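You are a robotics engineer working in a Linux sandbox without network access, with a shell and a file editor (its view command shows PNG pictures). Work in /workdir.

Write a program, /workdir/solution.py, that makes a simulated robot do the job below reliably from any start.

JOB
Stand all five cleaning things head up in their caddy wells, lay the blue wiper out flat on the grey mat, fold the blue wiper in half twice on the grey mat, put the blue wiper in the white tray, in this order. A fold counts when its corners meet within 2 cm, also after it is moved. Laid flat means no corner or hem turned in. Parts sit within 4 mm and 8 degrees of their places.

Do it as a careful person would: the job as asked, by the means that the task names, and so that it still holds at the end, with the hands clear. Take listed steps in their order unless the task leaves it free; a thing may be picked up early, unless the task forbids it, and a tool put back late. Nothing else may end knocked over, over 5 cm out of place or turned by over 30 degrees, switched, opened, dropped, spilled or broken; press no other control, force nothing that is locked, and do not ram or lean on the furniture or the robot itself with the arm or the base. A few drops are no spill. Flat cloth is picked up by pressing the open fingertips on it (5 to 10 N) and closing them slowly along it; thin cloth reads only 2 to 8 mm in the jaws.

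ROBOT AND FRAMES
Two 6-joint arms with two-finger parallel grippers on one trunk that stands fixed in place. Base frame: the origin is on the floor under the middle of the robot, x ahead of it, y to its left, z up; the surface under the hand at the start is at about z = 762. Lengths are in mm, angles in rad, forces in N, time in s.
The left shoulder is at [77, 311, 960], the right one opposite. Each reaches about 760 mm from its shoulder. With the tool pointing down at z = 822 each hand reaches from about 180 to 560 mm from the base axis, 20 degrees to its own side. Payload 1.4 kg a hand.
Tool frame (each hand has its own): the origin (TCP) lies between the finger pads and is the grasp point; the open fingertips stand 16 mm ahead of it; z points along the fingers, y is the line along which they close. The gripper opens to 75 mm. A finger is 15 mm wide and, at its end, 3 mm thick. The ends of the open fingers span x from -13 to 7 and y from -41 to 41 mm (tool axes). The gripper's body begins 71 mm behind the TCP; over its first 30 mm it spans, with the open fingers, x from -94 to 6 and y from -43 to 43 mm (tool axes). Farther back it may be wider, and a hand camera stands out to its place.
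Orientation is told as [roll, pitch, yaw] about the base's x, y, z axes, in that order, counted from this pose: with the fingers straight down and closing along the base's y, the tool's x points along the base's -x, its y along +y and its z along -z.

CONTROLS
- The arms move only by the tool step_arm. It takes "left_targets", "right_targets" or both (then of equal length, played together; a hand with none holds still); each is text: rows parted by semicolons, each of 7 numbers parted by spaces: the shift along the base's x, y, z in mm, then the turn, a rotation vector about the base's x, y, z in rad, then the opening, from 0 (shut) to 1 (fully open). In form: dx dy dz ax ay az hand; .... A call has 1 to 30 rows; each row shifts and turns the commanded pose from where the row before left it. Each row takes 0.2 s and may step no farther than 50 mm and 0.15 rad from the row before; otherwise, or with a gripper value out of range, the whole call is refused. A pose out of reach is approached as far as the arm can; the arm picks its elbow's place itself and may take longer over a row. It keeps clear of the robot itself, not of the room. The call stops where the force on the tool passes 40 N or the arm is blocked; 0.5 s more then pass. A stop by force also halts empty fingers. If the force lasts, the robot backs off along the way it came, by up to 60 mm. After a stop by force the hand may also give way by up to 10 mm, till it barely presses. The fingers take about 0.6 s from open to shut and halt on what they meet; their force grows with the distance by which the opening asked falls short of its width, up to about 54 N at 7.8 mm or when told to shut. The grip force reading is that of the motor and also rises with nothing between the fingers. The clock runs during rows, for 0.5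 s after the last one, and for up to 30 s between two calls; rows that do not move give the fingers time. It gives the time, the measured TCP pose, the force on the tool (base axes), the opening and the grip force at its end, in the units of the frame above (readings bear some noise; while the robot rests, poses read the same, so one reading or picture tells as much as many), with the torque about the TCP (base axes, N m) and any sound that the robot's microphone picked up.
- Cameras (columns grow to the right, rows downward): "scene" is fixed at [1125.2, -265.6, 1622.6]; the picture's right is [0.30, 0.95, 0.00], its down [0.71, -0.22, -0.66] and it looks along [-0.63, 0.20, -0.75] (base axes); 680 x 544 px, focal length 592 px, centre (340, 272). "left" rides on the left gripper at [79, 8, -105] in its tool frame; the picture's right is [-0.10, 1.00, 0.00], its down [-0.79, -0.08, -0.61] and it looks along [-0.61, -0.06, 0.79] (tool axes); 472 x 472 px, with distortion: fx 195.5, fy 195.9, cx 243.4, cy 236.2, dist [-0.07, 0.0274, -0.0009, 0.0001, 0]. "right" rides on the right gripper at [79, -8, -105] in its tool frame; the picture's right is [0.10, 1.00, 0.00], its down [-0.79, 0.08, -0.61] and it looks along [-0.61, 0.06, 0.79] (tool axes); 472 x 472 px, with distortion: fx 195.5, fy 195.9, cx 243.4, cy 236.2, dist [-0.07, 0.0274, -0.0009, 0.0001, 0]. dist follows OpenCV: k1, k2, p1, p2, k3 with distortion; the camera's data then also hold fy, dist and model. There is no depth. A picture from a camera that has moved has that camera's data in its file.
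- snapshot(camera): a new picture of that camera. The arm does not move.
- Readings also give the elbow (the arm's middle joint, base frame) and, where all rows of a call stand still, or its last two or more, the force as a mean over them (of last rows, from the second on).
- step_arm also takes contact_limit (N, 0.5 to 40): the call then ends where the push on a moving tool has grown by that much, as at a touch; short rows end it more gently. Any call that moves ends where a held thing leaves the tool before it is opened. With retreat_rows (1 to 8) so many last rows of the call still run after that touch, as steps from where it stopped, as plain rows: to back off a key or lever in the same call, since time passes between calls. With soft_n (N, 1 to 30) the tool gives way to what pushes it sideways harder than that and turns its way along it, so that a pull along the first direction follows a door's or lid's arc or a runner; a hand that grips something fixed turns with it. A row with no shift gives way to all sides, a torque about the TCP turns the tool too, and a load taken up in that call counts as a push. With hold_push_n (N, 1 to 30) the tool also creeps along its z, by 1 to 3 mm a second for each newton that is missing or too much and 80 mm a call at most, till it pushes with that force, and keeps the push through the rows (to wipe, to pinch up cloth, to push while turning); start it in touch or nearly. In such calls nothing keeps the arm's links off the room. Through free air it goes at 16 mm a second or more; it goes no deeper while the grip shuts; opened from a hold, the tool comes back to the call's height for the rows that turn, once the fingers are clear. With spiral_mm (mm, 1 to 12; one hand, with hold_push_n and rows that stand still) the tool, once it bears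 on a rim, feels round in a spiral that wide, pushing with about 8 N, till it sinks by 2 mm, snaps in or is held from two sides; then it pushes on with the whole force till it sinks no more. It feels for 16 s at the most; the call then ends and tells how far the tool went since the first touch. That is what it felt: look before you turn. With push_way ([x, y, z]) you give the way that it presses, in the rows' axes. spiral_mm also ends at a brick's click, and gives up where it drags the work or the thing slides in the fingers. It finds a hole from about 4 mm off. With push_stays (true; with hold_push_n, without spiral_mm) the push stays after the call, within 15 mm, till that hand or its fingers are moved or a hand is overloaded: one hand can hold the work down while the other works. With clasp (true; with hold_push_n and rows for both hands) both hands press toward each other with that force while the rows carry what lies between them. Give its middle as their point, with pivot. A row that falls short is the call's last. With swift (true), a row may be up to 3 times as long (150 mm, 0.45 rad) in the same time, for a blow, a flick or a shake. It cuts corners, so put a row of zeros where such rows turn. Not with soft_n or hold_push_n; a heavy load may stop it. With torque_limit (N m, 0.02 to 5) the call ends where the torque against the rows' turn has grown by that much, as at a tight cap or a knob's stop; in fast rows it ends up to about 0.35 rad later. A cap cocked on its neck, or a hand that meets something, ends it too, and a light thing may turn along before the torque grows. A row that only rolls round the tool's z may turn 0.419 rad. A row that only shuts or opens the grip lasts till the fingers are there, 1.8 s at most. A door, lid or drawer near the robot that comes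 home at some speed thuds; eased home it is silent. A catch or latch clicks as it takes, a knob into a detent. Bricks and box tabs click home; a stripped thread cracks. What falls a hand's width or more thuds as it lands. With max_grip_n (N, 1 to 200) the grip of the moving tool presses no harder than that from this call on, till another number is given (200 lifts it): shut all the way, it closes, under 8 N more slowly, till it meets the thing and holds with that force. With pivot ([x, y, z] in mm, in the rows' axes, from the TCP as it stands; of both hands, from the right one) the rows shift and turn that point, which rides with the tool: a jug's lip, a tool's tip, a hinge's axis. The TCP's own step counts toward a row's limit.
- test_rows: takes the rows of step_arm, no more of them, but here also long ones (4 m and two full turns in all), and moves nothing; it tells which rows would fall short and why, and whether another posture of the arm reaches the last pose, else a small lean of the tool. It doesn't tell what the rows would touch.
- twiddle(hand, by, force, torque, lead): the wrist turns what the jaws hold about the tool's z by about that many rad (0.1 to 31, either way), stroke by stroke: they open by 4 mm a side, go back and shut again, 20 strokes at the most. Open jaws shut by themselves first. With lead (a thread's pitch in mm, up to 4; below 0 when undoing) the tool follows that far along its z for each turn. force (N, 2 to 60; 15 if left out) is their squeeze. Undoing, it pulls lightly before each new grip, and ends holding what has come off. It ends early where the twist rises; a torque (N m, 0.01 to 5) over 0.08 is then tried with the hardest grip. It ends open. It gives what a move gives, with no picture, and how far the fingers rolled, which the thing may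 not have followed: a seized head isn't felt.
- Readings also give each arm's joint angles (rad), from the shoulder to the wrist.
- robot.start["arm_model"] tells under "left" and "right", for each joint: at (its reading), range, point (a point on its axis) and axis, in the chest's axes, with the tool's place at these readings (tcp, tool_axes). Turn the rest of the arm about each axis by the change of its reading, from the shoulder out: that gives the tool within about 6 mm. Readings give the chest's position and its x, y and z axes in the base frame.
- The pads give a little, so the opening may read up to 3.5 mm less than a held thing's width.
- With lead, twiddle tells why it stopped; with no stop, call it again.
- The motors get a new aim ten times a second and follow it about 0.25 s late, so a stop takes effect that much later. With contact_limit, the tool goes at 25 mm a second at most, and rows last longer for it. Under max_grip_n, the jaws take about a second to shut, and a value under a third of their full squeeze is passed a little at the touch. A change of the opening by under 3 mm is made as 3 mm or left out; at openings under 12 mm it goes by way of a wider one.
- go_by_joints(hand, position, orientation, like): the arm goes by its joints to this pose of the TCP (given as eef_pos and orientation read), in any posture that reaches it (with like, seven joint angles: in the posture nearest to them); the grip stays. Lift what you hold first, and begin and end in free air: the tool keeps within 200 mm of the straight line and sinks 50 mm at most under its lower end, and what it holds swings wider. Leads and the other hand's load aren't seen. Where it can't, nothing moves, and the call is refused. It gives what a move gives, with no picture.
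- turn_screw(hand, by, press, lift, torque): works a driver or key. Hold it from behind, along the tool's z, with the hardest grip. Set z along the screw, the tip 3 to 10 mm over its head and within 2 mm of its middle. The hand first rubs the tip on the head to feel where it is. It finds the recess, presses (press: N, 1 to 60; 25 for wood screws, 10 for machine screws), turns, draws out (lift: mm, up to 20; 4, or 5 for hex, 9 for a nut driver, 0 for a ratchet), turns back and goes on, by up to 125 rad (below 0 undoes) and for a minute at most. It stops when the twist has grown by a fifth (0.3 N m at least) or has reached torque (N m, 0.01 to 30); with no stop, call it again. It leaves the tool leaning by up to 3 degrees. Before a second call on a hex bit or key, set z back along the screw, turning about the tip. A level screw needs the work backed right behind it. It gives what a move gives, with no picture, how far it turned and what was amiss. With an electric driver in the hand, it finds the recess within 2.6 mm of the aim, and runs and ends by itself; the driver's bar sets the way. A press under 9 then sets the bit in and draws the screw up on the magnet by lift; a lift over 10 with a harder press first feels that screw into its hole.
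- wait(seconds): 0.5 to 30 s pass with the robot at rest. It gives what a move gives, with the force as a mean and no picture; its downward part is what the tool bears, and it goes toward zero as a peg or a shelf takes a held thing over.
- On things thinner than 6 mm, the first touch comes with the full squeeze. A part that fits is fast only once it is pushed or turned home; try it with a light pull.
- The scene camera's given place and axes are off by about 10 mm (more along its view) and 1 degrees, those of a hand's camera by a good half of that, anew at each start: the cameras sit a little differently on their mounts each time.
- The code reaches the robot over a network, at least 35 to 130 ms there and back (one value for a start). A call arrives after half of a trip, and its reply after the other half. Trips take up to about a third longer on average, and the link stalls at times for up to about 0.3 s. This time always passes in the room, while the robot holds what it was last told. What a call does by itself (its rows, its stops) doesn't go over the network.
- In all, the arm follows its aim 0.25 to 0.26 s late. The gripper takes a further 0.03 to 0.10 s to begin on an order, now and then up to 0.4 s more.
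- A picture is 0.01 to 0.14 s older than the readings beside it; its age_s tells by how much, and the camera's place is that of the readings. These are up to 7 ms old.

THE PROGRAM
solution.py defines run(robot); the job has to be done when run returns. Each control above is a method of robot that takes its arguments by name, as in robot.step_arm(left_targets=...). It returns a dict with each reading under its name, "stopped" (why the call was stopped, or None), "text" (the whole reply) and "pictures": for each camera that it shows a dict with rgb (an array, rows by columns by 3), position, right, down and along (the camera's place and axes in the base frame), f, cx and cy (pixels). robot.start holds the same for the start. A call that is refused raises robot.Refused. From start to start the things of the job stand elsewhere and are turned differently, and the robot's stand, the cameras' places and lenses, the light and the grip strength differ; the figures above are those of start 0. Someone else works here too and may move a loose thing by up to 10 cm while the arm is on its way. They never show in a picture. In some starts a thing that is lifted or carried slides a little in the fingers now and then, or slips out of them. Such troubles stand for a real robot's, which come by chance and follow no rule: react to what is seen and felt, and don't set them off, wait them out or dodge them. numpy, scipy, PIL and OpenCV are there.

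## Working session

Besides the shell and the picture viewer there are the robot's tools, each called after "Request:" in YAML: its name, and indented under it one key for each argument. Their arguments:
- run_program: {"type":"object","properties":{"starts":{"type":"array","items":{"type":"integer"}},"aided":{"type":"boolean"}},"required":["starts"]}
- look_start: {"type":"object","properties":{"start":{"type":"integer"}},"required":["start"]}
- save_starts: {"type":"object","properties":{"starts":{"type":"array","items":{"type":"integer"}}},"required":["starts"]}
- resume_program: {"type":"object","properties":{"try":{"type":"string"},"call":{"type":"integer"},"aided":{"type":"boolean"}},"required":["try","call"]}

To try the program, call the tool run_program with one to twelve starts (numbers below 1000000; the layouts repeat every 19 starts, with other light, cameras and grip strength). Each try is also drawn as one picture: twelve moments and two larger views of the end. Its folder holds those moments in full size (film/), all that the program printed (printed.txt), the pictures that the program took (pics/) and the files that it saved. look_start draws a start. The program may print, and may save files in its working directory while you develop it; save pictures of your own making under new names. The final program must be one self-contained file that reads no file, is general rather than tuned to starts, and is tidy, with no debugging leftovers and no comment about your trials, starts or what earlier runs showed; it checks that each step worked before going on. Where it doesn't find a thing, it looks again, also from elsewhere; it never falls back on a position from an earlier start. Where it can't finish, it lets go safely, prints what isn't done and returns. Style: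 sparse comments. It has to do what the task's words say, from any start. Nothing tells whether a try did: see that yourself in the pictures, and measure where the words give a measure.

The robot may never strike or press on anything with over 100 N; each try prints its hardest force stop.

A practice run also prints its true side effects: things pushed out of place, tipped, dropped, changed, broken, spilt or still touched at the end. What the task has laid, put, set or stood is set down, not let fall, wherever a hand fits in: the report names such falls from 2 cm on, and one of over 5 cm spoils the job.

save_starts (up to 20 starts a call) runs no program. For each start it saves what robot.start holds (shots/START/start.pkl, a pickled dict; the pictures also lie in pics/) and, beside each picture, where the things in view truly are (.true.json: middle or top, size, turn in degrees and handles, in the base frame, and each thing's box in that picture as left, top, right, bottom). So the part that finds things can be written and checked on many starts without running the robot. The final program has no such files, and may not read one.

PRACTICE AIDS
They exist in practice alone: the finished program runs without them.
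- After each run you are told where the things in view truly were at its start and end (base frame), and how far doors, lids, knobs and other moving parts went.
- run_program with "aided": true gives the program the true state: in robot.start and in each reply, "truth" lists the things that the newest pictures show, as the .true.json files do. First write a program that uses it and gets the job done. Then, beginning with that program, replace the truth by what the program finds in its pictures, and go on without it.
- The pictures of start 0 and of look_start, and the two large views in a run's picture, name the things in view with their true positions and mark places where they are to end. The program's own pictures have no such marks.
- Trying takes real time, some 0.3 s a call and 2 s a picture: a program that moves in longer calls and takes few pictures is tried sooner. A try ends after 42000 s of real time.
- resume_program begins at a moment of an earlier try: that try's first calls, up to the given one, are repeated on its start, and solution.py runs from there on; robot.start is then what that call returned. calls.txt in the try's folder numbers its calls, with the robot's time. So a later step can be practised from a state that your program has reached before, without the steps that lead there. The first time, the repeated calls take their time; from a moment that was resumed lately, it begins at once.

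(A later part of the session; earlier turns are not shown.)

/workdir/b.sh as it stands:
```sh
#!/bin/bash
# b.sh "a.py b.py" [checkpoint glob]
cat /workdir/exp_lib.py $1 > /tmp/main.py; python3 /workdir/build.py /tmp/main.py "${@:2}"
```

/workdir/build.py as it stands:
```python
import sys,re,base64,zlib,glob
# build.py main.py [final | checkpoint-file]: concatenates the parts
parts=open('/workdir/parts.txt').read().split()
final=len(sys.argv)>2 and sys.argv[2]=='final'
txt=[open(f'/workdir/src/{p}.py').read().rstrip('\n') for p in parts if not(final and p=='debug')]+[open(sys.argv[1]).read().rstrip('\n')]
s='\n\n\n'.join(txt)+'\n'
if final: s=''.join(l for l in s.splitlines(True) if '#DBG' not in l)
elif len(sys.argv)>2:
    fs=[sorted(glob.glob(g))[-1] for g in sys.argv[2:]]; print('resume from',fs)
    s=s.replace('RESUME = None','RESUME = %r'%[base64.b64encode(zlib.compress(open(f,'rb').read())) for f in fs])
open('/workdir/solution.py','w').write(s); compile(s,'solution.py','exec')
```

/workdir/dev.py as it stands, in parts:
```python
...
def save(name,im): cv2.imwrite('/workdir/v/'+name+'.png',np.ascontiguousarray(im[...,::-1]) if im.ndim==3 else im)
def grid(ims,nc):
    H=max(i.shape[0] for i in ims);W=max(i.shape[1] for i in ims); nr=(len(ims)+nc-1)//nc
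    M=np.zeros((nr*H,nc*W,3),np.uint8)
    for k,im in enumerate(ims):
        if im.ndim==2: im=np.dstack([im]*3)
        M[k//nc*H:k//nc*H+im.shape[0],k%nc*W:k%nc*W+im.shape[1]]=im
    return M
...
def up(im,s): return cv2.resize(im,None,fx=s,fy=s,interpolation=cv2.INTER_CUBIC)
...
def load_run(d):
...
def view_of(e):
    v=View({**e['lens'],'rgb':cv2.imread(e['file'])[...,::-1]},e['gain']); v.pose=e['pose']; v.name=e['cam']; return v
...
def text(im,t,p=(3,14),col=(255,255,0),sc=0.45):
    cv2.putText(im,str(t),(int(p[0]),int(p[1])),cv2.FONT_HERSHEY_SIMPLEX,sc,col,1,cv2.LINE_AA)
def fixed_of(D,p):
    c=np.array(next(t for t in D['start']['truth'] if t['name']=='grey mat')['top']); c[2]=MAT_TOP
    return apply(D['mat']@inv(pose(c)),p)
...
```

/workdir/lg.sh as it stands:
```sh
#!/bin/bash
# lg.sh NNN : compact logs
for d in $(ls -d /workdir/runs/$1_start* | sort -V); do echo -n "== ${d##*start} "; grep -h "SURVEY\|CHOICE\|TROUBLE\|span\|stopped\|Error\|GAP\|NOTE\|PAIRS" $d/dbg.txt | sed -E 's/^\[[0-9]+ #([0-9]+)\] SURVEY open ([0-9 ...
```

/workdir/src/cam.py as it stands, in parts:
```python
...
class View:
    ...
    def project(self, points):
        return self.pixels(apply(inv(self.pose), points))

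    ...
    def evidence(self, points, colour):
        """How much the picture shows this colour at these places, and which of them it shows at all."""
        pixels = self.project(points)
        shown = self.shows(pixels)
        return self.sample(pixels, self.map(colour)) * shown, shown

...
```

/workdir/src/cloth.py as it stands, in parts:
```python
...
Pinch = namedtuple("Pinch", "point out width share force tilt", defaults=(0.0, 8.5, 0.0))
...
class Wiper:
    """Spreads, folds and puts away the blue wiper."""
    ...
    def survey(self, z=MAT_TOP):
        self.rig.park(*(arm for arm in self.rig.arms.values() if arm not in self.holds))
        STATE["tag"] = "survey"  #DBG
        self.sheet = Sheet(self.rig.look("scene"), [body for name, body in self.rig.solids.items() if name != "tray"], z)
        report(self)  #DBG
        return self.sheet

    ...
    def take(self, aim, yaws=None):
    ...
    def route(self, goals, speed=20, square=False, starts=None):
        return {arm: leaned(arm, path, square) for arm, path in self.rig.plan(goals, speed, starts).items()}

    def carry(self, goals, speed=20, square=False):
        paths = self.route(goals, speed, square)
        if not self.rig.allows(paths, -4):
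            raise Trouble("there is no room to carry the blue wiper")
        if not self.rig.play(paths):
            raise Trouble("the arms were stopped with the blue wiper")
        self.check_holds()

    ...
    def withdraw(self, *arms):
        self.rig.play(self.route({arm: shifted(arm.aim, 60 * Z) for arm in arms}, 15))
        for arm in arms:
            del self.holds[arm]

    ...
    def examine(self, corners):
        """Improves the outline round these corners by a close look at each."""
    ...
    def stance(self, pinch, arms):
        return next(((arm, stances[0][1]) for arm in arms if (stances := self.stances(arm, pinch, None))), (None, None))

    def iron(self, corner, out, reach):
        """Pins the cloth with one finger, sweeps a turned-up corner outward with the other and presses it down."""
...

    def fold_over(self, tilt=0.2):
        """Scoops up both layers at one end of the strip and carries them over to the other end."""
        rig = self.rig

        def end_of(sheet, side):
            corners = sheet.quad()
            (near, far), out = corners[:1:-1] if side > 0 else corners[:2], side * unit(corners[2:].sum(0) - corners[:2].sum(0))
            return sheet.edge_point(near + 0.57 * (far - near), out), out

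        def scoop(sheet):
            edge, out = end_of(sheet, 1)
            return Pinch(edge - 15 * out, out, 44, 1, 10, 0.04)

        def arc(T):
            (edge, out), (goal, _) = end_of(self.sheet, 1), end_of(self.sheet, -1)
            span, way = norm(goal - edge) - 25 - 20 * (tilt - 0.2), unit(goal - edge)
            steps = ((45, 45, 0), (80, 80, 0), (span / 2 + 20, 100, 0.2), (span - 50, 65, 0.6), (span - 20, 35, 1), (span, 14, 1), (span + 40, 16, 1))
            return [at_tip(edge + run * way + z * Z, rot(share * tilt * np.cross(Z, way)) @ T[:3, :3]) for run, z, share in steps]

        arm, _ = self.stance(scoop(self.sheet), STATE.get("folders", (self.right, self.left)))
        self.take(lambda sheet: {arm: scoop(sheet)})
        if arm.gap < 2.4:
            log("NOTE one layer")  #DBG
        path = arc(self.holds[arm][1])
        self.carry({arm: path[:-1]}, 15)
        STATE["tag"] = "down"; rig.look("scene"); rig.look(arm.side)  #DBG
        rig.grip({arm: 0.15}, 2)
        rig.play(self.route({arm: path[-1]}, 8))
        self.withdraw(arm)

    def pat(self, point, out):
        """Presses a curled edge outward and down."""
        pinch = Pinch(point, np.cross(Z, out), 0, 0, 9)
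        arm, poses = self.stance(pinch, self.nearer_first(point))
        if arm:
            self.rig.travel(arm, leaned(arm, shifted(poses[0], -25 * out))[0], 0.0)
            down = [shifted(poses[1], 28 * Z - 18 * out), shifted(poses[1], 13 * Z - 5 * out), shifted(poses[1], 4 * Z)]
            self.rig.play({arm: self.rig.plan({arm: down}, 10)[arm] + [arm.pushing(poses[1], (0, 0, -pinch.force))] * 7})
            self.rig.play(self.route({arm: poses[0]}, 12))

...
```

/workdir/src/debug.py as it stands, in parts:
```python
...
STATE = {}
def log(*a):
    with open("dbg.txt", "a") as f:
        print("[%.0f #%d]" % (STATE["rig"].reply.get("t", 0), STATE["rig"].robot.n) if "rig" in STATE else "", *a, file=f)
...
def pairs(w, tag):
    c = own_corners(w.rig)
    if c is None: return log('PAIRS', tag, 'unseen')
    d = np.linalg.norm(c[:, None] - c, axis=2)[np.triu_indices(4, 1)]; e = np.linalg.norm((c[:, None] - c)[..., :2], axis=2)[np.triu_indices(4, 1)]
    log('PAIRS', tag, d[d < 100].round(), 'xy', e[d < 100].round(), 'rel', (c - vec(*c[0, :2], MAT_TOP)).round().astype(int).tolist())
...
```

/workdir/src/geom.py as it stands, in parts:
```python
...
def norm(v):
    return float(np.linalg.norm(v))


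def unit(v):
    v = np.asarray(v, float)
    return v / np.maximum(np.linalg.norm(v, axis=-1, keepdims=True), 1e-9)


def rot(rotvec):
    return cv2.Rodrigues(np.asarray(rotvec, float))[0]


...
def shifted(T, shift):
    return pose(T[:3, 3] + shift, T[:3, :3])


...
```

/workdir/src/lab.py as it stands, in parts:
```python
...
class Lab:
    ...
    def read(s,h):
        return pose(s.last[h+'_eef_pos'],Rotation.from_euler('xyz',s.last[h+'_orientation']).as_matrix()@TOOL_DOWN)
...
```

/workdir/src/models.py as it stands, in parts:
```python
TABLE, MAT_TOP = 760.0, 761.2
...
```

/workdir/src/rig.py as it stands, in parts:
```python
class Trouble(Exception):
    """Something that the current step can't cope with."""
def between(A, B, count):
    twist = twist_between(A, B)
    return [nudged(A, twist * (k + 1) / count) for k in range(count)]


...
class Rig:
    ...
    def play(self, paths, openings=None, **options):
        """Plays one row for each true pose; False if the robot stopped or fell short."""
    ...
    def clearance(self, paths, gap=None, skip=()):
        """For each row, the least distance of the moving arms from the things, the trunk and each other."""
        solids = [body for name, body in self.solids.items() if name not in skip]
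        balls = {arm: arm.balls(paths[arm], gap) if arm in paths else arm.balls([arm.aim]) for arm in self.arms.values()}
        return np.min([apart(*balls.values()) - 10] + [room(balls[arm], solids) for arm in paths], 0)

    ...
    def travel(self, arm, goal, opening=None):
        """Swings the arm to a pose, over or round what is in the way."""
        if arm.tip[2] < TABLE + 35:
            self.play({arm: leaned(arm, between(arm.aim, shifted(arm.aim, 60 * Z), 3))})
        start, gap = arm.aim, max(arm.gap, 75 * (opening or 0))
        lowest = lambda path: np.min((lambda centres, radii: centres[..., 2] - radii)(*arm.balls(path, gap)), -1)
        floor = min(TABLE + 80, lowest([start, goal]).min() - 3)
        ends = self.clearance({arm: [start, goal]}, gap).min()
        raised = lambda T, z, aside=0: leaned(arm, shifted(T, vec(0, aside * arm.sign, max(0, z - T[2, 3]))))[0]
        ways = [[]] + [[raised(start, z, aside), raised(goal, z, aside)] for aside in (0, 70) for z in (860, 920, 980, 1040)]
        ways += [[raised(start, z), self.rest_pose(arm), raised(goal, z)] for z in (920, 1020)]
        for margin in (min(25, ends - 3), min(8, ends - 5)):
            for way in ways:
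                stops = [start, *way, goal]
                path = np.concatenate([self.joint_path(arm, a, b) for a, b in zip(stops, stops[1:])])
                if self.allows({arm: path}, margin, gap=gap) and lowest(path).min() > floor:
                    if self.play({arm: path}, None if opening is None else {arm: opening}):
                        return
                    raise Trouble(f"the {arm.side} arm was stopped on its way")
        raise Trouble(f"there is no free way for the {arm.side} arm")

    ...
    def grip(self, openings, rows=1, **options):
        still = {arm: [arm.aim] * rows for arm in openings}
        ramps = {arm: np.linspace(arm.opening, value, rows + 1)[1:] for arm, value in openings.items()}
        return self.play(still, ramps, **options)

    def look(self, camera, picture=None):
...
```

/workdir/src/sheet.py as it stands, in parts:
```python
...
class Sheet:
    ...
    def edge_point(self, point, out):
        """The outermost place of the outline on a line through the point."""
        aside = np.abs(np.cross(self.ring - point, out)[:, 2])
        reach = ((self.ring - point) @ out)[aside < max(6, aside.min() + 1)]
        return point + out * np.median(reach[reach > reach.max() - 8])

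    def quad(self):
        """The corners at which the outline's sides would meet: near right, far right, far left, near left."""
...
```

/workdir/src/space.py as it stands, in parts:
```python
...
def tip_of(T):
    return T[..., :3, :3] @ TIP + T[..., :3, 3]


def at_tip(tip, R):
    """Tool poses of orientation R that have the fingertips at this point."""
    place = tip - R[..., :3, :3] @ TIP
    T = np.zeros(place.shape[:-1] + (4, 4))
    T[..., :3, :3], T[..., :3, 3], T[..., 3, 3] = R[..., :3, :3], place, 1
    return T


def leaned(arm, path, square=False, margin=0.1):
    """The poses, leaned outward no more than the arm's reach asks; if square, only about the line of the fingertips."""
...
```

```bash
cd /workdir && grep -h "NOTE\|PAIRS\|stopped\|Trouble\|Error" runs/047_start6/dbg.txt | cut -c1-420
```

```text
[271 #173] PAIRS before [14. 47.] xy [14. 47.] rel [[0, 0, 2], [10, -10, 2], [13, -302, 7], [-18, -267, 2]]
[288 #191] NOTE 1 0.57 56 8 0.06 10 | down g55.4 s0 in-0 z3.6 t0.053 | k1 g41.8 s0 in-3 z3.1 t0.019 | k3 g26.7 s0 in4 z3.1 t0.025 | k5 g12.5 s0 in9 z3.6 t0.021 | k7 g8.4 s21 in10 z3.7 t0.002 | up g2.3 s60 in28 z20.1 t0.062
[298 #197] PAIRS after [10. 47.] xy [10. 47.] rel [[0, 0, 2], [8, -6, 2], [14, -270, 8], [-17, -235, 2]]
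[317 #215] NOTE -1 0.57 56 8 0.03 10 | down g55.4 s0 in-3 z1.8 t0.018 | k1 g41.5 s0 in-1 z2.0 t0.006 | k3 g28.1 s0 in6 z1.7 t0.011 | k5 g14.2 s0 in11 z2.1 t0.003 | k7 g2.6 s59 in16 z2.0 t-0.009 | up g2.6 s59 in30 z17.6 t0.037
[329 #222] PAIRS after [11. 44.] xy [11. 44.] rel [[0, 0, 2], [8, -7, 2], [-2, -252, 2], [-30, -218, 2]]
[346 #239] NOTE 1 0.3 66 8 0.06 10 | down g66.1 s0 in-2 z3.7 t0.047 | k1 g49.3 s0 in-6 z3.1 t0.011 | k3 g32.8 s0 in3 z2.8 t0.019 | k5 g16.2 s0 in13 z3.0 t0.028 | k7 g3.5 s29 in16 z3.3 t0.016 | up g3.2 s60 in32 z20.9 t0.058
[356 #245] PAIRS after [ 7. 45.] xy [ 7. 45.] rel [[0, 0, 2], [5, -5, 2], [3, -237, 2], [-27, -203, 3]]
```

```bash
cd /workdir && cat dev.py | head -60; rm -f v/a.png; cat > sc.py <<'EOF'
exec(open('dev.py').read())
D=load_run('runs/'+sys.argv[1]); ims=[]; s=float(sys.argv[2]) if len(sys.argv)>2 else 2.2; h=int(sys.argv[3]) if len(sys.argv)>3 else 50
for e in D['log']:
    t=e['tag'] or ''
    if not t.startswith(('sc','opened')) or e['cam']=='scene': continue
    v=view_of(e); c=np.clip(v.project(tip_of(e['tools'][e['cam']])).astype(int),h+25,471-h-25); im=up(np.clip(v.image[c[1]-h:c[1]+h,c[0]-h-10:c[0]+h+10]*1.15,0,255).astype(np.uint8),s)
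    text(im,t); ims.append(im)
save('a',grid(ims,int(sys.argv[4]) if len(sys.argv)>4 else 7))
EOF
python3 sc.py 047_start6
```

```text
import pickle,sys,glob,os,json
for f in open('/workdir/parts.txt').read().split(): exec(open(f'/workdir/src/{f}.py').read())
np.set_printoptions(precision=2,suppress=True,linewidth=170)
def save(name,im): cv2.imwrite('/workdir/v/'+name+'.png',np.ascontiguousarray(im[...,::-1]) if im.ndim==3 else im)
def grid(ims,nc):
    H=max(i.shape[0] for i in ims);W=max(i.shape[1] for i in ims); nr=(len(ims)+nc-1)//nc
    M=np.zeros((nr*H,nc*W,3),np.uint8)
    for k,im in enumerate(ims):
        if im.ndim==2: im=np.dstack([im]*3)
        M[k//nc*H:k//nc*H+im.shape[0],k%nc*W:k%nc*W+im.shape[1]]=im
    return M
def dots(im,px,col,s=1,r=1):
    for p in np.asarray(px).reshape(-1,2):
        if np.abs(p).max()<5000: cv2.circle(im,(int(round((p[0]+.5)*s-.5)),int(round((p[1]+.5)*s-.5))),r,col,-1)
def up(im,s): return cv2.resize(im,None,fx=s,fy=s,interpolation=cv2.INTER_CUBIC)
def truth_pose(t):
    n=t['name']; c=np.array(t['centre']); L=t['size'][2]; yaw=np.radians(t['yaw'])
    R=rot(yaw*Z)
    if t['tilt']>45: R=R@rot(np.pi/2*X)
    return pose(c-R[:,2]*L/2,R)
def tdict(tr): return {t['name'].replace('cleaning gel','gel'):t for t in tr}
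def outline_im(v,bodies,s=3,reach=2,box=None,others=()):
    im=up(np.clip(v.image,0,255).astype(np.uint8),s); allp=[]
    for b in bodies:
        p=b.shape.outline(apply(inv(b.pose),v.eye))[0]; w=apply(b.pose,p); w=w[~hidden(w,v.eye,[x for x in (*bodies,*others) if x.shape.length>3])]
        px=v.project(w); px=px[v.shows(px)]; allp.append(px); dots(im,px,(255,0,0),s)
        m=match_outline(v,b,reach,[x for x in (*bodies,*others) if x.shape.length>3])
        if m is not None: dots(im,m[1],(0,255,0),s)
    if box=='auto':
        a=np.concatenate(allp)
        if len(a): lo=np.maximum(a.min(0)-12,0).astype(int); hi=(a.max(0)+12).astype(int); im=im[lo[1]*s:hi[1]*s,lo[0]*s:hi[0]*s]
    return im
def load_run(d):
    D=pickle.load(open(d+'/log.pkl','rb'))
    files={}
    for f in sorted(glob.glob(d+'/pics/*.png')):
        b=os.path.basename(f)
        if not b.startswith('000'): files.setdefault(b[4:-4],[]).append(f)
    cnt={}
    for e in D['log']:
        cnt[e['cam']]=cnt.get(e['cam'],0)+1
    idx={c:len(files[c])-cnt[c] for c in cnt}
    for e in D['log']:
        e['file']=files[e['cam']][idx[e['cam']]]; idx[e['cam']]+=1
    return D
def view_of(e):
    v=View({**e['lens'],'rgb':cv2.imread(e['file'])[...,::-1]},e['gain']); v.pose=e['pose']; v.name=e['cam']; return v
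def lines(im,px,col,s=1,closed=False,w=1):
    cv2.polylines(im,[np.round(((np.asarray(px)+.5)*s-.5)*16).astype(np.int32)],closed,col,w,cv2.LINE_AA,4)
def text(im,t,p=(3,14),col=(255,255,0),sc=0.45):
    cv2.putText(im,str(t),(int(p[0]),int(p[1])),cv2.FONT_HERSHEY_SIMPLEX,sc,col,1,cv2.LINE_AA)
def fixed_of(D,p):
    c=np.array(next(t for t in D['start']['truth'] if t['name']=='grey mat')['top']); c[2]=MAT_TOP
    return apply(D['mat']@inv(pose(c)),p)
def top_view(v,centre,half=240,cell=1.0,z=763):
    a=np.arange(half,-half,-cell); P=np.zeros((len(a),len(a),3)); P[...,0]=centre[0]+a[:,None]; P[...,1]=centre[1]+a[None,:]; P[...,2]=z
    return np.clip(v.sample(v.project(P)),0,255).astype(np.uint8), (lambda p:(np.array(centre[:2])+half-np.asarray(p)[...,:2])[...,::-1]/cell)
def cloth_sheet(d,tags=None,top=True,cell=1.3,cams=('scene',)):
    D=load_run(d); ims=[]
    for e in D['log']:
```

View /workdir/v/a.png

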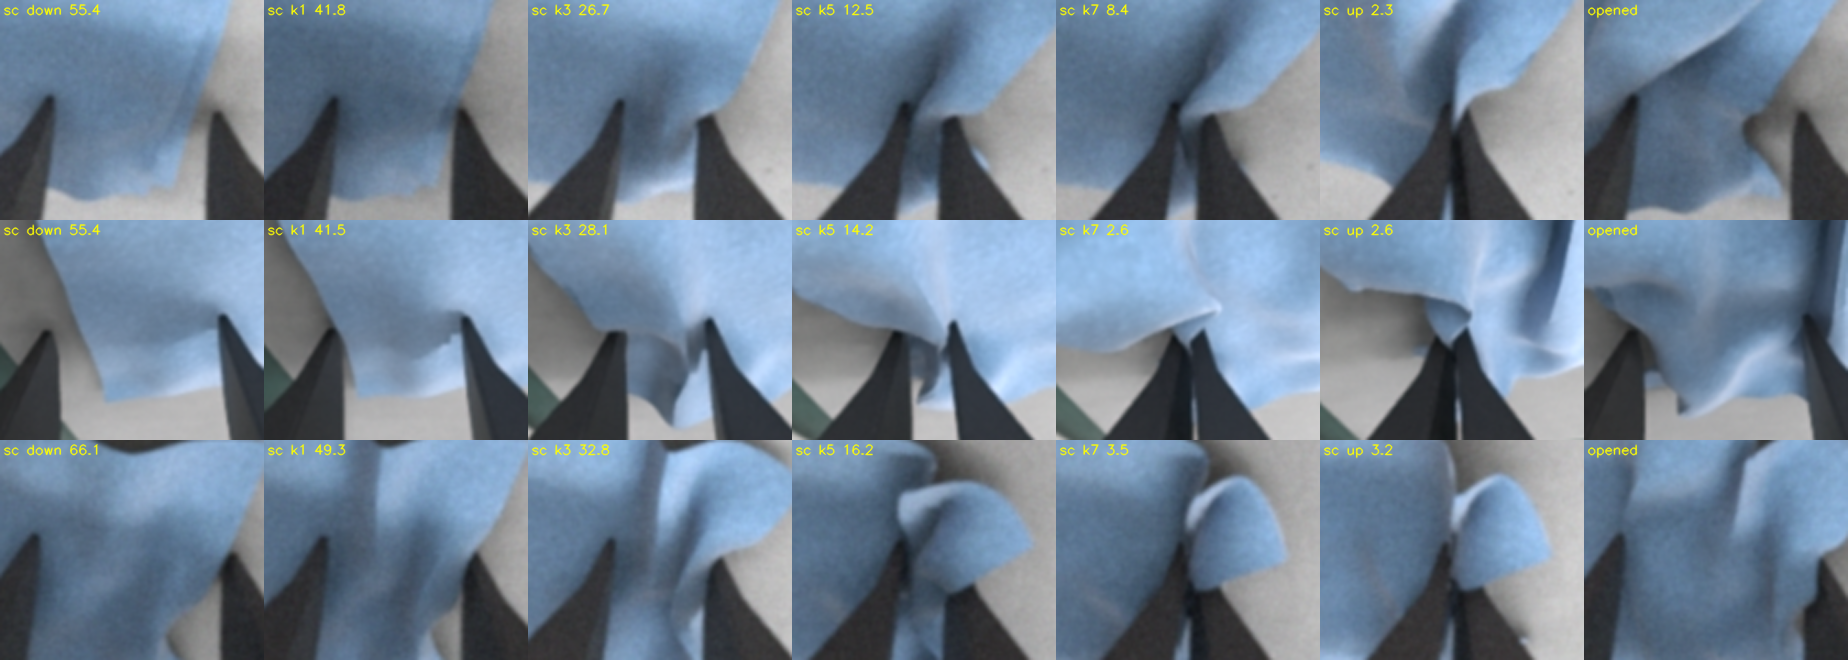

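```bash
cd /workdir && cat exp_a.py && cat an2.py && cat fake.py && ./lg.sh 040 | cut -c1-700
```

```text
def main(rig):
    STATE['go on']=False; STATE['steps']=3
    w=Wiper(rig); w.spread(STATE['more'].get('trailed'), STATE['more'].get('lays',0)); checkpoint(rig,'flat')
exec(open('fake.py').read())
log=lambda *a:None
import traceback
for st in range(19):
    rig=layout_rig(st); w=Wiper(rig); out=f"{st} mat {w.mat[:2]} tray {rig.solids['tray'].pose[:2,3]} "
    def attempt(name,f):
        global out
        try: w.holds={}; [rig.play({a:[rig.rest_pose(a)]},{a:1.0}) for a in (rig.left,rig.right)]; r=f(); rig.park(); out+=f'{name} ok; '
        except Trouble as t: out+=f"\n   {name} TROUBLE {t} {why()} {[f.name+str(f.lineno) for f in traceback.extract_tb(t.__traceback__)][2:]}\n"
    rig.robot.taut=268; c=w.place(); w.sheet=rect(c,292,292)
    attempt('exam',lambda:w.examine(w.sheet.quad()))
    for k in range(4):
        q=w.sheet.quad()[k]; n=rig.robot.n; attempt('iron',lambda:w.iron(q,unit(q-c),55)); out+='NONE ' if rig.robot.n-n<4 else ''
    attempt('flip',lambda:w.lay_ridge(0.69)); attempt('fold1',lambda:w.lay_ridge(0.5))
    c=vec(max(w.mat[0]-170,315)+73,c[1],MAT_TOP); w.sheet=rect(c,146,292)
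    out+=str([a.side[0] for a in (rig.left,rig.right) if w.stances(a,Pinch(c+vec(10,131,0),Y,44,1,10,0.04),None)])
    attempt('fold2',lambda:w.fold_over(0.2)); attempt('fold2t',lambda:w.fold_over(0.8))
    w.sheet=rect(c-73*Y,146,146); attempt('away',w.put_away)
    print(out.replace('iron ok; ','i '))
exec(open('dev.py').read())
class Fake:
    """kinematic stand-in"""
    class Refused(Exception): pass
    def __init__(s,start):
        s.start=start; s.n=0; s.truth=None; s.t=0; s.state={k:v for k,v in start.items() if k.startswith(('left','right'))}
        s.T={a:pose(start[a+'_eef_pos'],Rotation.from_euler('xyz',start[a+'_orientation']).as_matrix()@TOOL_DOWN) for a in SIDES}; s.gap={a:75 for a in SIDES}; s.taut=None
    def reply(s):
        s.n+=1; r=dict(s.state,stopped=None,t=s.t)
        T=dict(s.T)
        if max(s.gap.values())<3 and s.taut:
            d=T['left'][:3,3]-T['right'][:3,3]; e=max(0,norm(d)-s.taut)*unit(d)/2; T={'left':shifted(T['left'],-e),'right':shifted(T['right'],e)}
        for a in SIDES:
            r[a+'_eef_pos']=T[a][:3,3]; r[a+'_orientation']=Rotation.from_matrix(T[a][:3,:3]@TOOL_DOWN).as_euler('xyz'); r[a+'_finger_gap']=s.gap[a]
        return r
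    def step_arm(s,**k):
        for a in SIDES:
            if a+'_targets' in k:
                rows=[np.array(r.split(),float) for r in k[a+'_targets'].split(';')]
                for r in rows:
                    assert norm(r[:3])<=50 and norm(r[3:6])<=0.15 and 0<=r[6]<=1
                    s.T[a]=nudged(s.T[a],r[:6]); s.gap[a]=max(2,75*r[6])
        s.t+=0.2*len(rows)+0.5; return s.reply()
    def wait(s,seconds): return s.reply()
    def snapshot(s,camera):
        p=s.start['pictures'][camera]; return dict(pictures={camera:{**p,'rgb':np.zeros((8,8,3),np.uint8)}})
def log(*a): print(*a)
def record(*a): pass
def checkpoint(*a,**k): pass
def judge(*a): pass
def report(*a): pass
def fake_rig(cp):
    D=pickle.load(open(cp,'rb')); f=Fake(D['start']); rig=Rig(f); rig.mat,rig.scene_pose,rig.gains=Body(MAT,D['mat']),D['scene'],D['gains']
    rig.solids={n:Body({**SHAPES,'caddy':CADDY,'tray':TRAY}[n],T) for n,T in D['solids'].items()}
    for s,a in rig.arms.items(): a.__dict__.update(D['arms'][s]); f.T[s]=a.command
    rig.note(f.reply()); return rig,D
def logged_sheet(run,n):
    return Sheet(view_of(next(e for e in load_run(run)['log'] if e['n']==n)))
Sheet.refine=lambda *a:None
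Rig.learn=lambda *a:None
def poly(pts):
    S=Sheet.__new__(Sheet); S.z=MAT_TOP
    m=np.zeros(S.GRID.shape[:2],np.uint8); cv2.fillPoly(m,[np.int32((np.array(pts)[:,:2]-S.GRID[0,0,:2])[:,::-1]/S.CELL)],1); S.blue=np.float32(m); S.trace(); return S
def rect(c,a,b): return poly([c+vec(i*a/2,j*b/2,0) for i,j in ((1,1),(1,-1),(-1,-1),(-1,1))])
def layout_rig(n,stowed=True):
    start=pickle.load(open(f'shots/{n}/start.pkl','rb')); T={}
    for f in glob.glob(f'shots/{n}/pics/*.true.json'): T.update(tdict(json.load(open(f))['things']))
    f=Fake(start); rig=Rig(f); rig.note(f.reply()); rig.T=T
    rig.mat=Body(MAT,pose(vec(*T['grey mat']['top'][:2],MAT_TOP))); t=T['wiper tray']
    rig.solids['tray']=Body(TRAY,pose(vec(*t['top'][:2],TABLE),rot(np.radians(t['yaw'])*Z)))
    C=rig.solids['caddy']=Body(CADDY,truth_pose(T['cleaning caddy']))
    for k,sh in SHAPES.items(): rig.solids[k]=Body(sh,C.pose@pose((WELLS[k][0],0,4)) if stowed else truth_pose(T[k]))
    return rig
== 0 |#48 0.27 drag [3] [1] r1.5 variant 0 |#63 0.41 tip [1] [4] l1.9 s323 |#91 0.6 hem [0 1] [3. 6] r1.9 l1.9 s222 |#120 0.97 hem [2 3] [4. 2] r1.9 l1.9 s219 |#149 0.98 
== 1 |#45 0.23 drag [3] [4] r2.1 variant 0 |#60 0.22 tip [0] [9] l2.1 s219 |#83 0.63 hem [2 1] [3. 3] r1.6 l1.8 s204 |#115 0.96 hem [0 3] [5. 2] r1.8 l1.8 s217 |#143 0.95 
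== 2 |#48 0.3 drag [3] [7] r0.0 r1.7 variant 1 |#72 0.4 tip [1] [32] TROUBLE the hands can't get at the blue wiper r reach 0.12 11/34 j3 beam 94 room 81 tray apart 265 |#76 0.45 drag [1] [34] r1.9 variant 1 |#90 0.28 tip [3] [8] l1.3 s315 |#116 0.54 hem [0 3] [2. 1] r1.7 l1.9 s221 |#146 0.97 
== 3 |#48 0.27 drag [3] [6] r1.1 variant 1 |#63 0.35 tip [1] [5] TROUBLE the hands can't get at the blue wiper l reach 0.24 0/20 j3 beam 11 room 11 alcohol dispenser apart 34 |#70 0.36 drag [1] [4] r2.2 variant 1 |#84 0.32 tip [2] [2] l1.8 s252 TROUBLE there is no room to lay the blue wiper down r reach 0.39 0/12 j2 beam 45 room 45 alcohol dispenser; l reach 0.37 0/12 j2 beam 60 room 60 alcohol dispenser apart 1 |#108 0.29 drag [3] [4] r2.2 variant 1 |#123 0.2 tip [0] [115] TROUBLE the hands can't get at the blue wiper r reach 0.11 12/35 j3 beam 85 room 85 alcohol dispenser apart 241 |#127 0.22 
== 4 |#48 0.25 drag [3] [26] r1.7 variant 0 |#63 0.42 tip [1] [65] l1.7 s254 |#87 0.48 hem [3 0] [38.  4] r1.7 l1.7 s221 |#118 0.87 hem [1 2] [11.  6] r2.0 l2.0 s200 |#146 0.87 
== 5 |#48 0.26 drag [3] [0] r1.6 variant 1 |#63 0.33 tip [1] [11] l1.6 s235 TROUBLE there is no room to lay the blue wiper down r reach 0.35 0/12 j2 beam 83 room 83 alcohol dispenser; l reach 0.33 0/12 j2 beam 100 room 100 alcohol dispenser apart -8 |#84 0.26 drag [0] [75] r1.9 variant 1 |#98 0.26 tip [2] [33] l2.5 s206 TROUBLE there is no room to lay the blue wiper down r reach 0.32 0/12 j2 beam 83 room 83 alcohol dispenser; l reach 0.32 0/12 j2 beam 58 room 58 alcohol dispenser apart -20 |#122 0.24 drag [2] [33] r2.7 variant 1 |#136 0.34 tip [0] [7] l1.6 s285 |#162 0.43 
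== 6 |#48 0.27 drag [3] [20] r2.0 variant 0 |#62 0.34 tip [0] [48] l1.7 s267 |#88 0.59 hem [2 1] [6. 1] r1.4 l1.4 s219 |#117 0.97 
== 7 |#48 0.27 drag [3] [35] r1.8 variant 1 |#64 0.34 tip [1] [16] TROUBLE the hands can't get at the blue wiper r reach 0.17 12/35 j3 beam 79 room 79 alcohol dispenser apart 231 |#68 0.35 drag [1] [64] r1.8 variant 1 |#83 0.31 tip [2] [92] l0.0 l0.0 l1.8 s263 |#128 0.46 hem [0 3] [4. 3] r1.4 l1.4 s221 |#157 0.98 
== 8 |#48 0.28 drag [3] [3] r1.6 variant 0 |#62 0.39 tip [1] [26] l2.1 s293 |#87 0.48 hem [3 0] [5. 1] r2.1 l2.1 s205 |#115 0.51 hem [3 0] [2. 3] r1.8 l1.6 s220 |#145 0.96 
== 9 |#48 0.32 drag [3] [4] r0.0 r2.0 variant 1 |#74 0.34 tip [1] [6] l2.0 s252 |#98 0.45 hem [3 2] [11.  1] r0.8 l2.0 s225 |#131 0.96 hem [1 0] [16.  5] r2.0 l2.3 s215 |#160 0.98 
```

```bash
cd /workdir
python3 - <<'EOF'
import re
s=open('src/cloth.py').read()
a=s.index('    def fold_over(self'); b=s.index('    def pat(self')
s=s[:a]+'''    def fold_over(self, tilt=0.8, width=56, short=44):
        """Scoops up both layers at one end of the strip and carries them over to the other end."""
        rig = self.rig

        def end_of(sheet, side):
            corners = sheet.quad()
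            (near, far), out = corners[:1:-1] if side > 0 else corners[:2], side * unit(corners[2:].sum(0) - corners[:2].sum(0))
            return sheet.edge_point(near + STATE.get("at", 0.57) * (far - near), out), out

        def scoop(sheet):
            edge, out = end_of(sheet, 1)
            return Pinch(edge - (width / 2 - 8) * out, out, width, 1, 10, 0.05)

        arm, _ = self.stance(scoop(self.sheet), (self.right, self.left))
        self.take(lambda sheet: {arm: scoop(sheet)})
        (edge, out), (goal, _) = end_of(self.sheet, 1), end_of(self.sheet, -1)
        span, way, R = norm(goal - edge) - short, unit(goal - edge), self.holds[arm][1][:3, :3]
        steps = ((55, 50, 0), (90, 75, 0), (span / 2 + 25, 88, 0.2), (span - 50, 60, 0.6), (span - 20, 35, 1), (span, 14, 1), (span + 45, 16, 1))
        path = [at_tip(edge + run * way + z * Z, rot(share * tilt * np.cross(Z, way)) @ R) for run, z, share in steps]
        self.carry({arm: path[:2]}, 15)
        STATE["tag"] = "sc up"  #DBG
        blue, shown = rig.look(arm.side).evidence(edge - 14 * out + np.outer(np.linspace(-40, 40, 17), np.cross(Z, out)), "wiper")
        log("NOTE left behind %.2f" % blue.mean(), shown.sum())  #DBG
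        if blue.mean() > 0.4:
            raise Trouble("only one layer of the blue wiper came up")
        self.carry({arm: path[2:-1]}, 15)
        STATE["tag"] = "sc down"; rig.look("scene"); rig.look(arm.side); log("NOTE down", arm.tip - tip_of(path[-2]))  #DBG
        rig.grip({arm: 0.15}, 2)
        STATE["tag"] = "sc open"; rig.look(arm.side)  #DBG
        rig.play(self.route({arm: path[-1]}, 8))
        STATE["tag"] = "sc wiped"; rig.look(arm.side)  #DBG
        self.withdraw(arm)

'''+s[b:]
open('src/cloth.py','w').write(s)
s=open('src/rig.py').read()
s=s.replace('''        ends = self.clearance({arm: [start, goal]}, gap).min()
''','''        ends = self.clearance({arm: [start, goal]}, gap)
        if ends[1] < -4:
            raise Trouble(f"there is no room for the {arm.side} arm")
''').replace("for margin in (min(25, ends - 3), min(8, ends - 5)):","for margin in (min(25, ends.min() - 3), min(8, ends.min() - 5)):")
open('src/rig.py','w').write(s)
EOF
cat > exp_i.py <<'EOF'
def main(rig):
    log(os.getcwd())
    w = Wiper(rig); w.survey(MAT_TOP + 2); pairs(w, 'half')
    w.fold_over(); w.survey(MAT_TOP + 4); pairs(w, 'quarter')
    q = w.sheet.quad(); w.examine(q[1:2])
    w.iron(q[1], unit(unit(q[1] - w.sheet.middle) - Y), 70); w.survey(MAT_TOP + 4); pairs(w, 'ironed')
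    w.examine(q[1:2])
EOF
./b.sh exp_i.py 'runs/045_start6/cp_*half.pkl'
```

```text
resume from ['runs/045_start6/cp_0172_half.pkl']
```

Request:
resume_program:
  try: "045_start6"
  call: 172
  aided: true

```text
start 6: the program ran to its end; ended at 287 s after 13 calls; force stops 0; side effects: esd wiper is still touched; picture: runs/048_start6/film.png
truly, at the start (base frame, mm): cleaning caddy middle [584.0, 328.0, 778.0], turned 80.0 degrees; alcohol dispenser middle [381.0, 247.0, 806.0], turned -101.0 degrees; swab tube middle [445.0, 327.0, 803.0], turned 67.0 degrees; flux pen middle [197.0, 372.0, 768.0], turned -179.0 degrees; board brush middle [283.0, 325.0, 776.0], turned -1.0 degrees; cleaning gel bottle middle [290.0, 440.0, 804.0], turned 176.0 degrees; blue wiper middle [300.0, -296.0, 782.0], its own corners [[245.0, -243.0, 761.0], [271.0, -364.0, 768.0], [300.0, -360.0, 782.0], [360.0, -226.0, 760.0]], 27% lying open; grey mat top [405.0, 0.0, 762.0], turned -90.0 degrees; wiper tray top [564.0, -329.0, 764.0], turned -85.0 degrees; white plastic bag middle [631.0, 610.0, 788.0]
truly, at the end (base frame, mm): cleaning caddy middle [584.0, 328.0, 778.0], turned 80.0 degrees; alcohol dispenser middle [381.0, 247.0, 806.0], turned -101.0 degrees; swab tube middle [445.0, 327.0, 803.0], turned 67.0 degrees; flux pen middle [197.0, 372.0, 768.0], turned -179.0 degrees; board brush middle [283.0, 325.0, 776.0], turned -1.0 degrees; cleaning gel bottle middle [290.0, 440.0, 804.0], turned 176.0 degrees; blue wiper middle [372.0, -32.0, 782.0], its own corners [[419.0, 57.0, 833.0], [428.0, 51.0, 850.0], [442.0, -166.0, 769.0], [411.0, -132.0, 763.0]], 39% lying open; grey mat top [405.0, 0.0, 762.0], turned -90.0 degrees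; wiper tray top [564.0, -329.0, 764.0], turned -85.0 degrees; white tray middle [564.0, -329.0, 772.0], turned -85.0 degrees
EXCEPTION
```

```bash
cd /workdir && head -1 runs/048_start6/dbg.txt; grep -h "NOTE\|PAIRS\|stopped\|Trouble\|Error" runs/048_start6/dbg.txt | cut -c1-300; cat sh.py; rm -f v/a.png; cat > sq.py <<'EOF'
exec(open('dev.py').read())
# sq.py run tags ncols : hand-camera crops and rectified scene views
ims=[]
for d in sorted(glob.glob('runs/'+sys.argv[1]),key=lambda d:int(d.split('start')[1])):
  D=load_run(d); tags=tuple(sys.argv[2].split(',')); S=int(sys.argv[4]) if len(sys.argv)>4 else 300
  for e in D['log']:
    t=e['tag'] or ''
    if not t.startswith(tags): continue
    v=view_of(e)
    if e['cam']=='scene':
        w=next((x for x in e['truth'] if x['name']=='blue wiper'),None)
        if not w: continue
        c=v.project(fixed_of(D,np.array(w['centre']))).astype(int); h=int(np.clip(max(w['box'][2]-w['box'][0],w['box'][3]-w['box'][1])/2+8,40,110))
    else: c=v.project(tip_of(e['tools'][e['cam']])).astype(int); h=105 if t.startswith('sc') else 130
    c=np.clip(c,h,[v.width-h,v.height-h]); im=cv2.resize(np.clip(v.image[c[1]-h:c[1]+h,c[0]-h:c[0]+h]*1.15,0,255).astype(np.uint8),(S,S),interpolation=cv2.INTER_CUBIC)
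    if e['cam']!='scene': im=np.ascontiguousarray(im[::-1,::-1])
    text(im,f"{d.split('start')[1]} {e['n']} {t}"); ims.append(im)
save('a',grid(ims,int(sys.argv[3])))
EOF
python3 sq.py 048_start6 sc,survey,examine,opened 6
```

```text
[271 #172] /workdir/runs/048_start6
[271 #173] PAIRS half [14. 47.] xy [14. 47.] rel [[0, 0, 2], [10, -10, 2], [13, -302, 7], [-18, -267, 2]]
[287 #185] NOTE left behind 0.56 17
    raise Trouble("only one layer of the blue wiper came up")
<run_path>.Trouble: only one layer of the blue wiper came up
exec(open('dev.py').read())
# sh.py run tags(comma) [ncols] [scale]: crops round the wiper
D=load_run('runs/'+sys.argv[1]); tags=sys.argv[2].split(','); s=float(sys.argv[4]) if len(sys.argv)>4 else 2; ims=[]
for e in D['log']:
    if not e['tag'] or not any(e['tag'].startswith(t) for t in tags): continue
    v=view_of(e); t=tdict(e['truth'] or []).get('blue wiper'); im=np.clip(v.image*1.15,0,255).astype(np.uint8)
    if e['cam']=='scene':
        im=up(im,s); m=v.project(D['mat'][:3,3]).astype(int)
        if t: px=v.project(fixed_of(D,np.array(t['own_corners']))); m=px.mean(0).astype(int); dots(im,px,(255,0,0),s,2)
        m=np.clip(m,(130,110),(550,434)); im=np.ascontiguousarray(im[int((m[1]-110)*s):int((m[1]+110)*s),int((m[0]-130)*s):int((m[0]+130)*s)])
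    else:
        im=np.ascontiguousarray(up(im,s)[int(110*s):int(330*s),int(110*s):int(370*s)])
    text(im,f"#{e['n']} {e['cam']} {e['tag']} "+(str(t['lies_open']) if t else '')); ims.append(im)
save('a',grid(ims,int(sys.argv[3]) if len(sys.argv)>3 else 4))Traceback (most recent call last):
  File "/workdir/sq.py", line 13, in <module>
    c=v.project(fixed_of(D,np.array(w['centre']))).astype(int); h=int(np.clip(max(w['box'][2]-w['box'][0],w['box'][3]-w['box'][1])/2+8,40,110))
                                                                                  ~^^^^^^^
KeyError: 'box'
```

View /workdir/v/a.png

```text
The path /workdir/v/a.png does not exist. Please provide a valid path.
```

```bash
cd /workdir && python3 - <<'EOF'
s=open('sq.py').read()
s=s.replace("h=int(np.clip(max(w['box'][2]-w['box'][0],w['box'][3]-w['box'][1])/2+8,40,110))","h=int(np.clip(np.abs(v.project(fixed_of(D,np.array(w['own_corners'])))-c).max()+14,55,120))")
open('sq.py','w').write(s)
EOF
python3 sq.py 048_start6 sc,survey,lifted 4 400
```

```text
(no output)
```

View /workdir/v/a.png

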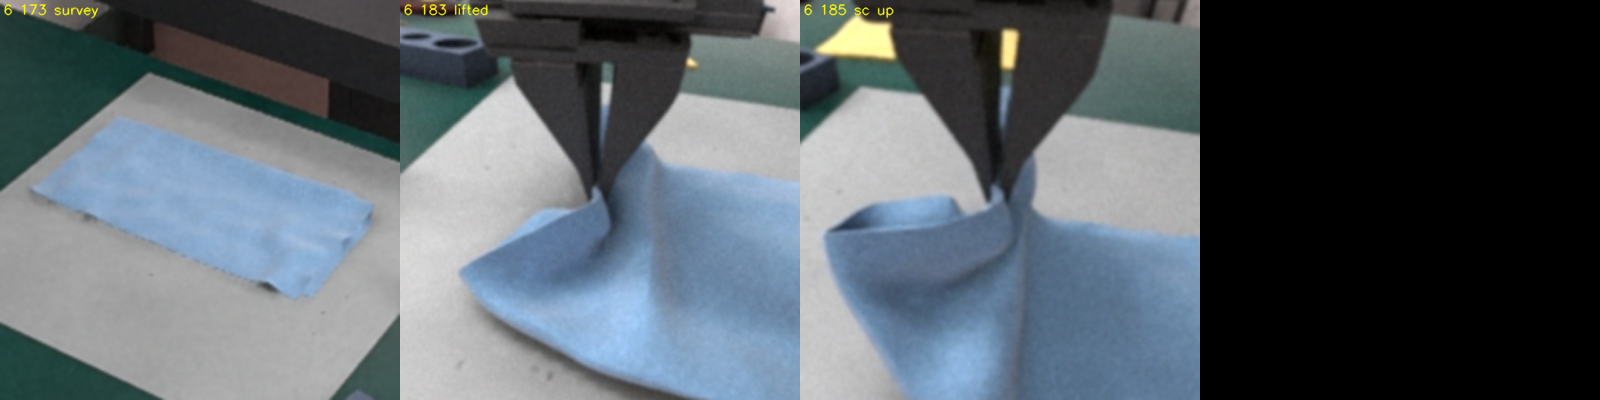

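```bash
cd /workdir && python3 - <<'EOF'
s=open('src/cloth.py').read()
a=s.index('        self.carry({arm: path[:2]}, 15)'); b=s.index('        STATE["tag"] = "sc down"')
s=s[:a]+'        self.carry({arm: path[:-1]}, 15)\n'+s[b:]
open('src/cloth.py','w').write(s)
EOF
./b.sh exp_i.py 'runs/045_start6/cp_*half.pkl'
```

```text
resume from ['runs/045_start6/cp_0172_half.pkl']
```

Request:
resume_program:
  try: "045_start6"
  call: 172
  aided: true

```text
start 6: the program ran to its end; ended at 306 s after 23 calls; force stops 0; side effects: none; picture: runs/049_start6/film.png
truly, at the start (base frame, mm): cleaning caddy middle [584.0, 328.0, 778.0], turned 80.0 degrees; alcohol dispenser middle [381.0, 247.0, 806.0], turned -101.0 degrees; swab tube middle [445.0, 327.0, 803.0], turned 67.0 degrees; flux pen middle [197.0, 372.0, 768.0], turned -179.0 degrees; board brush middle [283.0, 325.0, 776.0], turned -1.0 degrees; cleaning gel bottle middle [290.0, 440.0, 804.0], turned 176.0 degrees; blue wiper middle [300.0, -296.0, 782.0], its own corners [[245.0, -243.0, 761.0], [271.0, -364.0, 768.0], [300.0, -360.0, 782.0], [360.0, -226.0, 760.0]], 27% lying open; grey mat top [405.0, 0.0, 762.0], turned -90.0 degrees; wiper tray top [564.0, -329.0, 764.0], turned -85.0 degrees; white plastic bag middle [631.0, 610.0, 788.0]
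truly, at the end (base frame, mm): cleaning caddy middle [584.0, 328.0, 778.0], turned 80.0 degrees; alcohol dispenser middle [381.0, 247.0, 806.0], turned -101.0 degrees; swab tube middle [445.0, 327.0, 803.0], turned 67.0 degrees; flux pen middle [197.0, 372.0, 768.0], turned -179.0 degrees; board brush middle [283.0, 325.0, 776.0], turned -1.0 degrees; cleaning gel bottle middle [290.0, 440.0, 804.0], turned 176.0 degrees; blue wiper middle [269.0, -416.0, 769.0], its own corners [[357.0, -442.0, 761.0], [324.0, -473.0, 725.0], [350.0, -403.0, 761.0], [325.0, -387.0, 779.0]], 21% lying open; grey mat top [405.0, 0.0, 762.0], turned -90.0 degrees; wiper tray top [564.0, -329.0, 764.0], turned -85.0 degrees
EXCEPTION
```

```bash
cd /workdir && grep -h "NOTE\|PAIRS\|stopped\|Trouble\|Error" runs/049_start6/dbg.txt | cut -c1-300; rm -f v/a.png; python3 sq.py 049_start6 sc,survey,examine,opened 5 330
```

```text
[271 #173] PAIRS half [14. 47.] xy [14. 47.] rel [[0, 0, 2], [10, -10, 2], [13, -302, 7], [-18, -267, 2]]
[291 #186] NOTE down [ 1.2 -0.2  1. ]
[304 #193] PAIRS quarter [74. 85. 38.] xy [43. 74. 34.] rel [[0, 0, 60], [-54, -10, 221], [-20, 38, 0], [-49, 55, 18]]
    raise Trouble("the blue wiper isn't where it was seen")
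<run_path>.Trouble: the blue wiper isn't where it was seen
```

View /workdir/v/a.png

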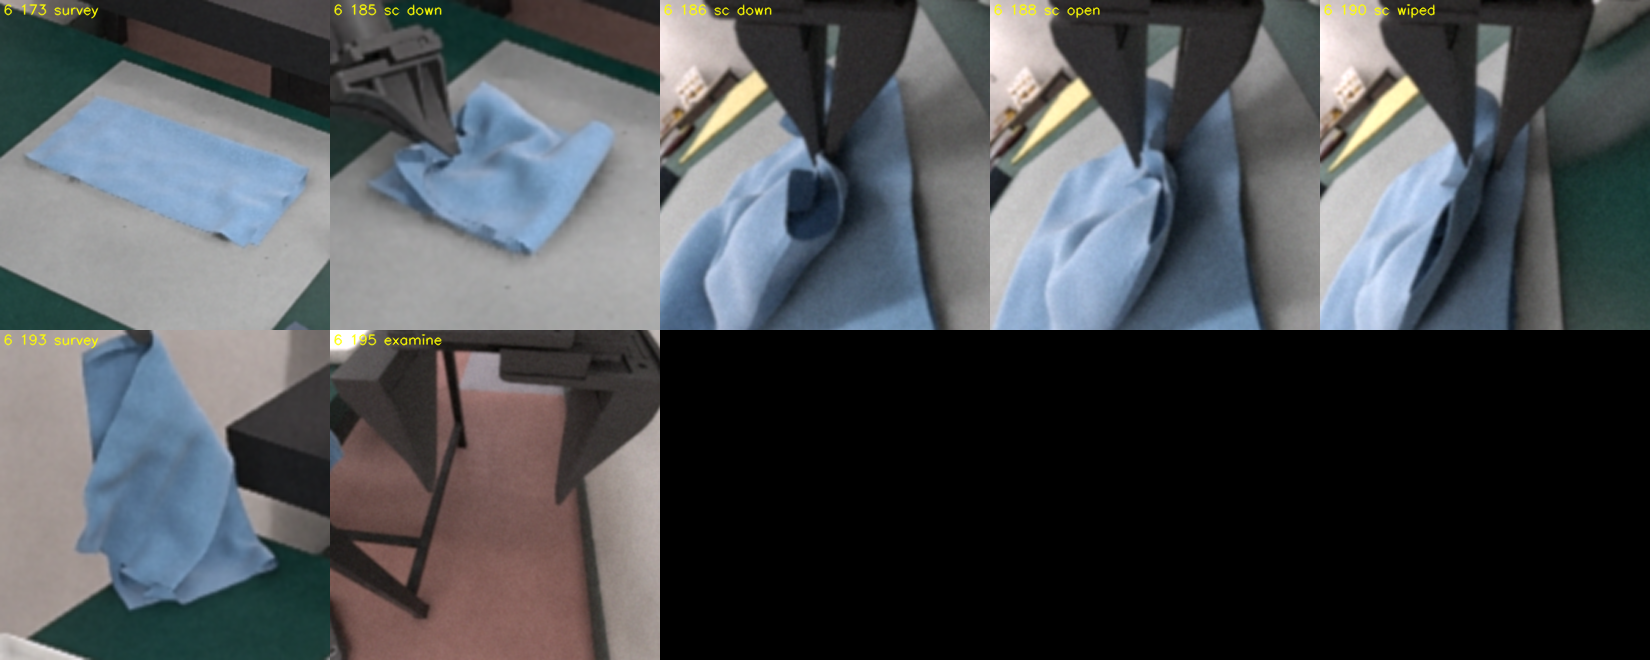

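```bash
cd /workdir && python3 - <<'EOF'
s=open('src/cloth.py').read()
a=s.index('        rig.grip({arm: 0.15}, 2)\n        STATE["tag"] = "sc open"'); b=s.index('    def pat(self')
s=s[:a]+'''        upper = -path[-2][:3, 1] * np.sign(path[-2][:3, 1] @ way)
        opened = shifted(path[-2], 25 * upper)
        rig.play({arm: leaned(arm, between(path[-2], opened, 5))}, {arm: np.linspace(0, 50 / 75, 6)[1:]})
        STATE["tag"] = "sc open"; rig.look(arm.side)  #DBG
        rig.play(self.route({arm: shifted(opened, -45 * opened[:3, 2])}, 10))
        STATE["tag"] = "sc back"; rig.look(arm.side)  #DBG
        self.withdraw(arm)

'''+s[b:]
open('src/cloth.py','w').write(s)
EOF
./b.sh exp_i.py 'runs/045_start6/cp_*half.pkl'
```

```text
resume from ['runs/045_start6/cp_0172_half.pkl']
```

Request:
resume_program:
  try: "045_start6"
  call: 172
  aided: true

```text
start 6: the program ran to its end; ended at 318 s after 34 calls; force stops 0; side effects: none; picture: runs/050_start6/film.png
truly, at the start (base frame, mm): cleaning caddy middle [584.0, 328.0, 778.0], turned 80.0 degrees; alcohol dispenser middle [381.0, 247.0, 806.0], turned -101.0 degrees; swab tube middle [445.0, 327.0, 803.0], turned 67.0 degrees; flux pen middle [197.0, 372.0, 768.0], turned -179.0 degrees; board brush middle [283.0, 325.0, 776.0], turned -1.0 degrees; cleaning gel bottle middle [290.0, 440.0, 804.0], turned 176.0 degrees; blue wiper middle [300.0, -296.0, 782.0], its own corners [[245.0, -243.0, 761.0], [271.0, -364.0, 768.0], [300.0, -360.0, 782.0], [360.0, -226.0, 760.0]], 27% lying open; grey mat top [405.0, 0.0, 762.0], turned -90.0 degrees; wiper tray top [564.0, -329.0, 764.0], turned -85.0 degrees; white plastic bag middle [631.0, 610.0, 788.0]
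truly, at the end (base frame, mm): cleaning caddy middle [584.0, 328.0, 778.0], turned 80.0 degrees; alcohol dispenser middle [381.0, 247.0, 806.0], turned -101.0 degrees; swab tube middle [445.0, 327.0, 803.0], turned 67.0 degrees; flux pen middle [197.0, 372.0, 768.0], turned -179.0 degrees; board brush middle [283.0, 325.0, 776.0], turned -1.0 degrees; cleaning gel bottle middle [290.0, 440.0, 804.0], turned 176.0 degrees; blue wiper middle [377.0, -90.0, 765.0], its own corners [[435.0, -151.0, 777.0], [443.0, -161.0, 780.0], [445.0, -168.0, 765.0], [414.0, -133.0, 763.0]], 27% lying open; grey mat top [405.0, 0.0, 762.0], turned -90.0 degrees; wiper tray top [564.0, -329.0, 764.0], turned -85.0 degrees; white tray middle [564.0, -329.0, 772.0], turned -85.0 degrees
```

```bash
cd /workdir && grep -h "NOTE\|PAIRS\|stopped\|Trouble\|Error" runs/050_start6/dbg.txt | cut -c1-300; rm -f v/a.png; python3 sq.py 050_start6 sc,survey,examine,opened 6 300
```

```text
[271 #173] PAIRS half [14. 47.] xy [14. 47.] rel [[0, 0, 2], [10, -10, 2], [13, -302, 7], [-18, -267, 2]]
[292 #187] NOTE down [ 2.2 -0.5  1.3]
[300 #194] PAIRS quarter [14. 25. 30. 19. 43. 46.] xy [13. 21. 26.  8. 38. 46.] rel [[0, 0, 18], [7, -11, 22], [11, -18, 5], [-20, 16, 2]]
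[315 #204] PAIRS ironed [13. 23. 31. 17. 44. 47.] xy [13. 20. 28.  7. 40. 47.] rel [[0, 0, 16], [8, -10, 19], [10, -17, 4], [-21, 18, 2]]
```

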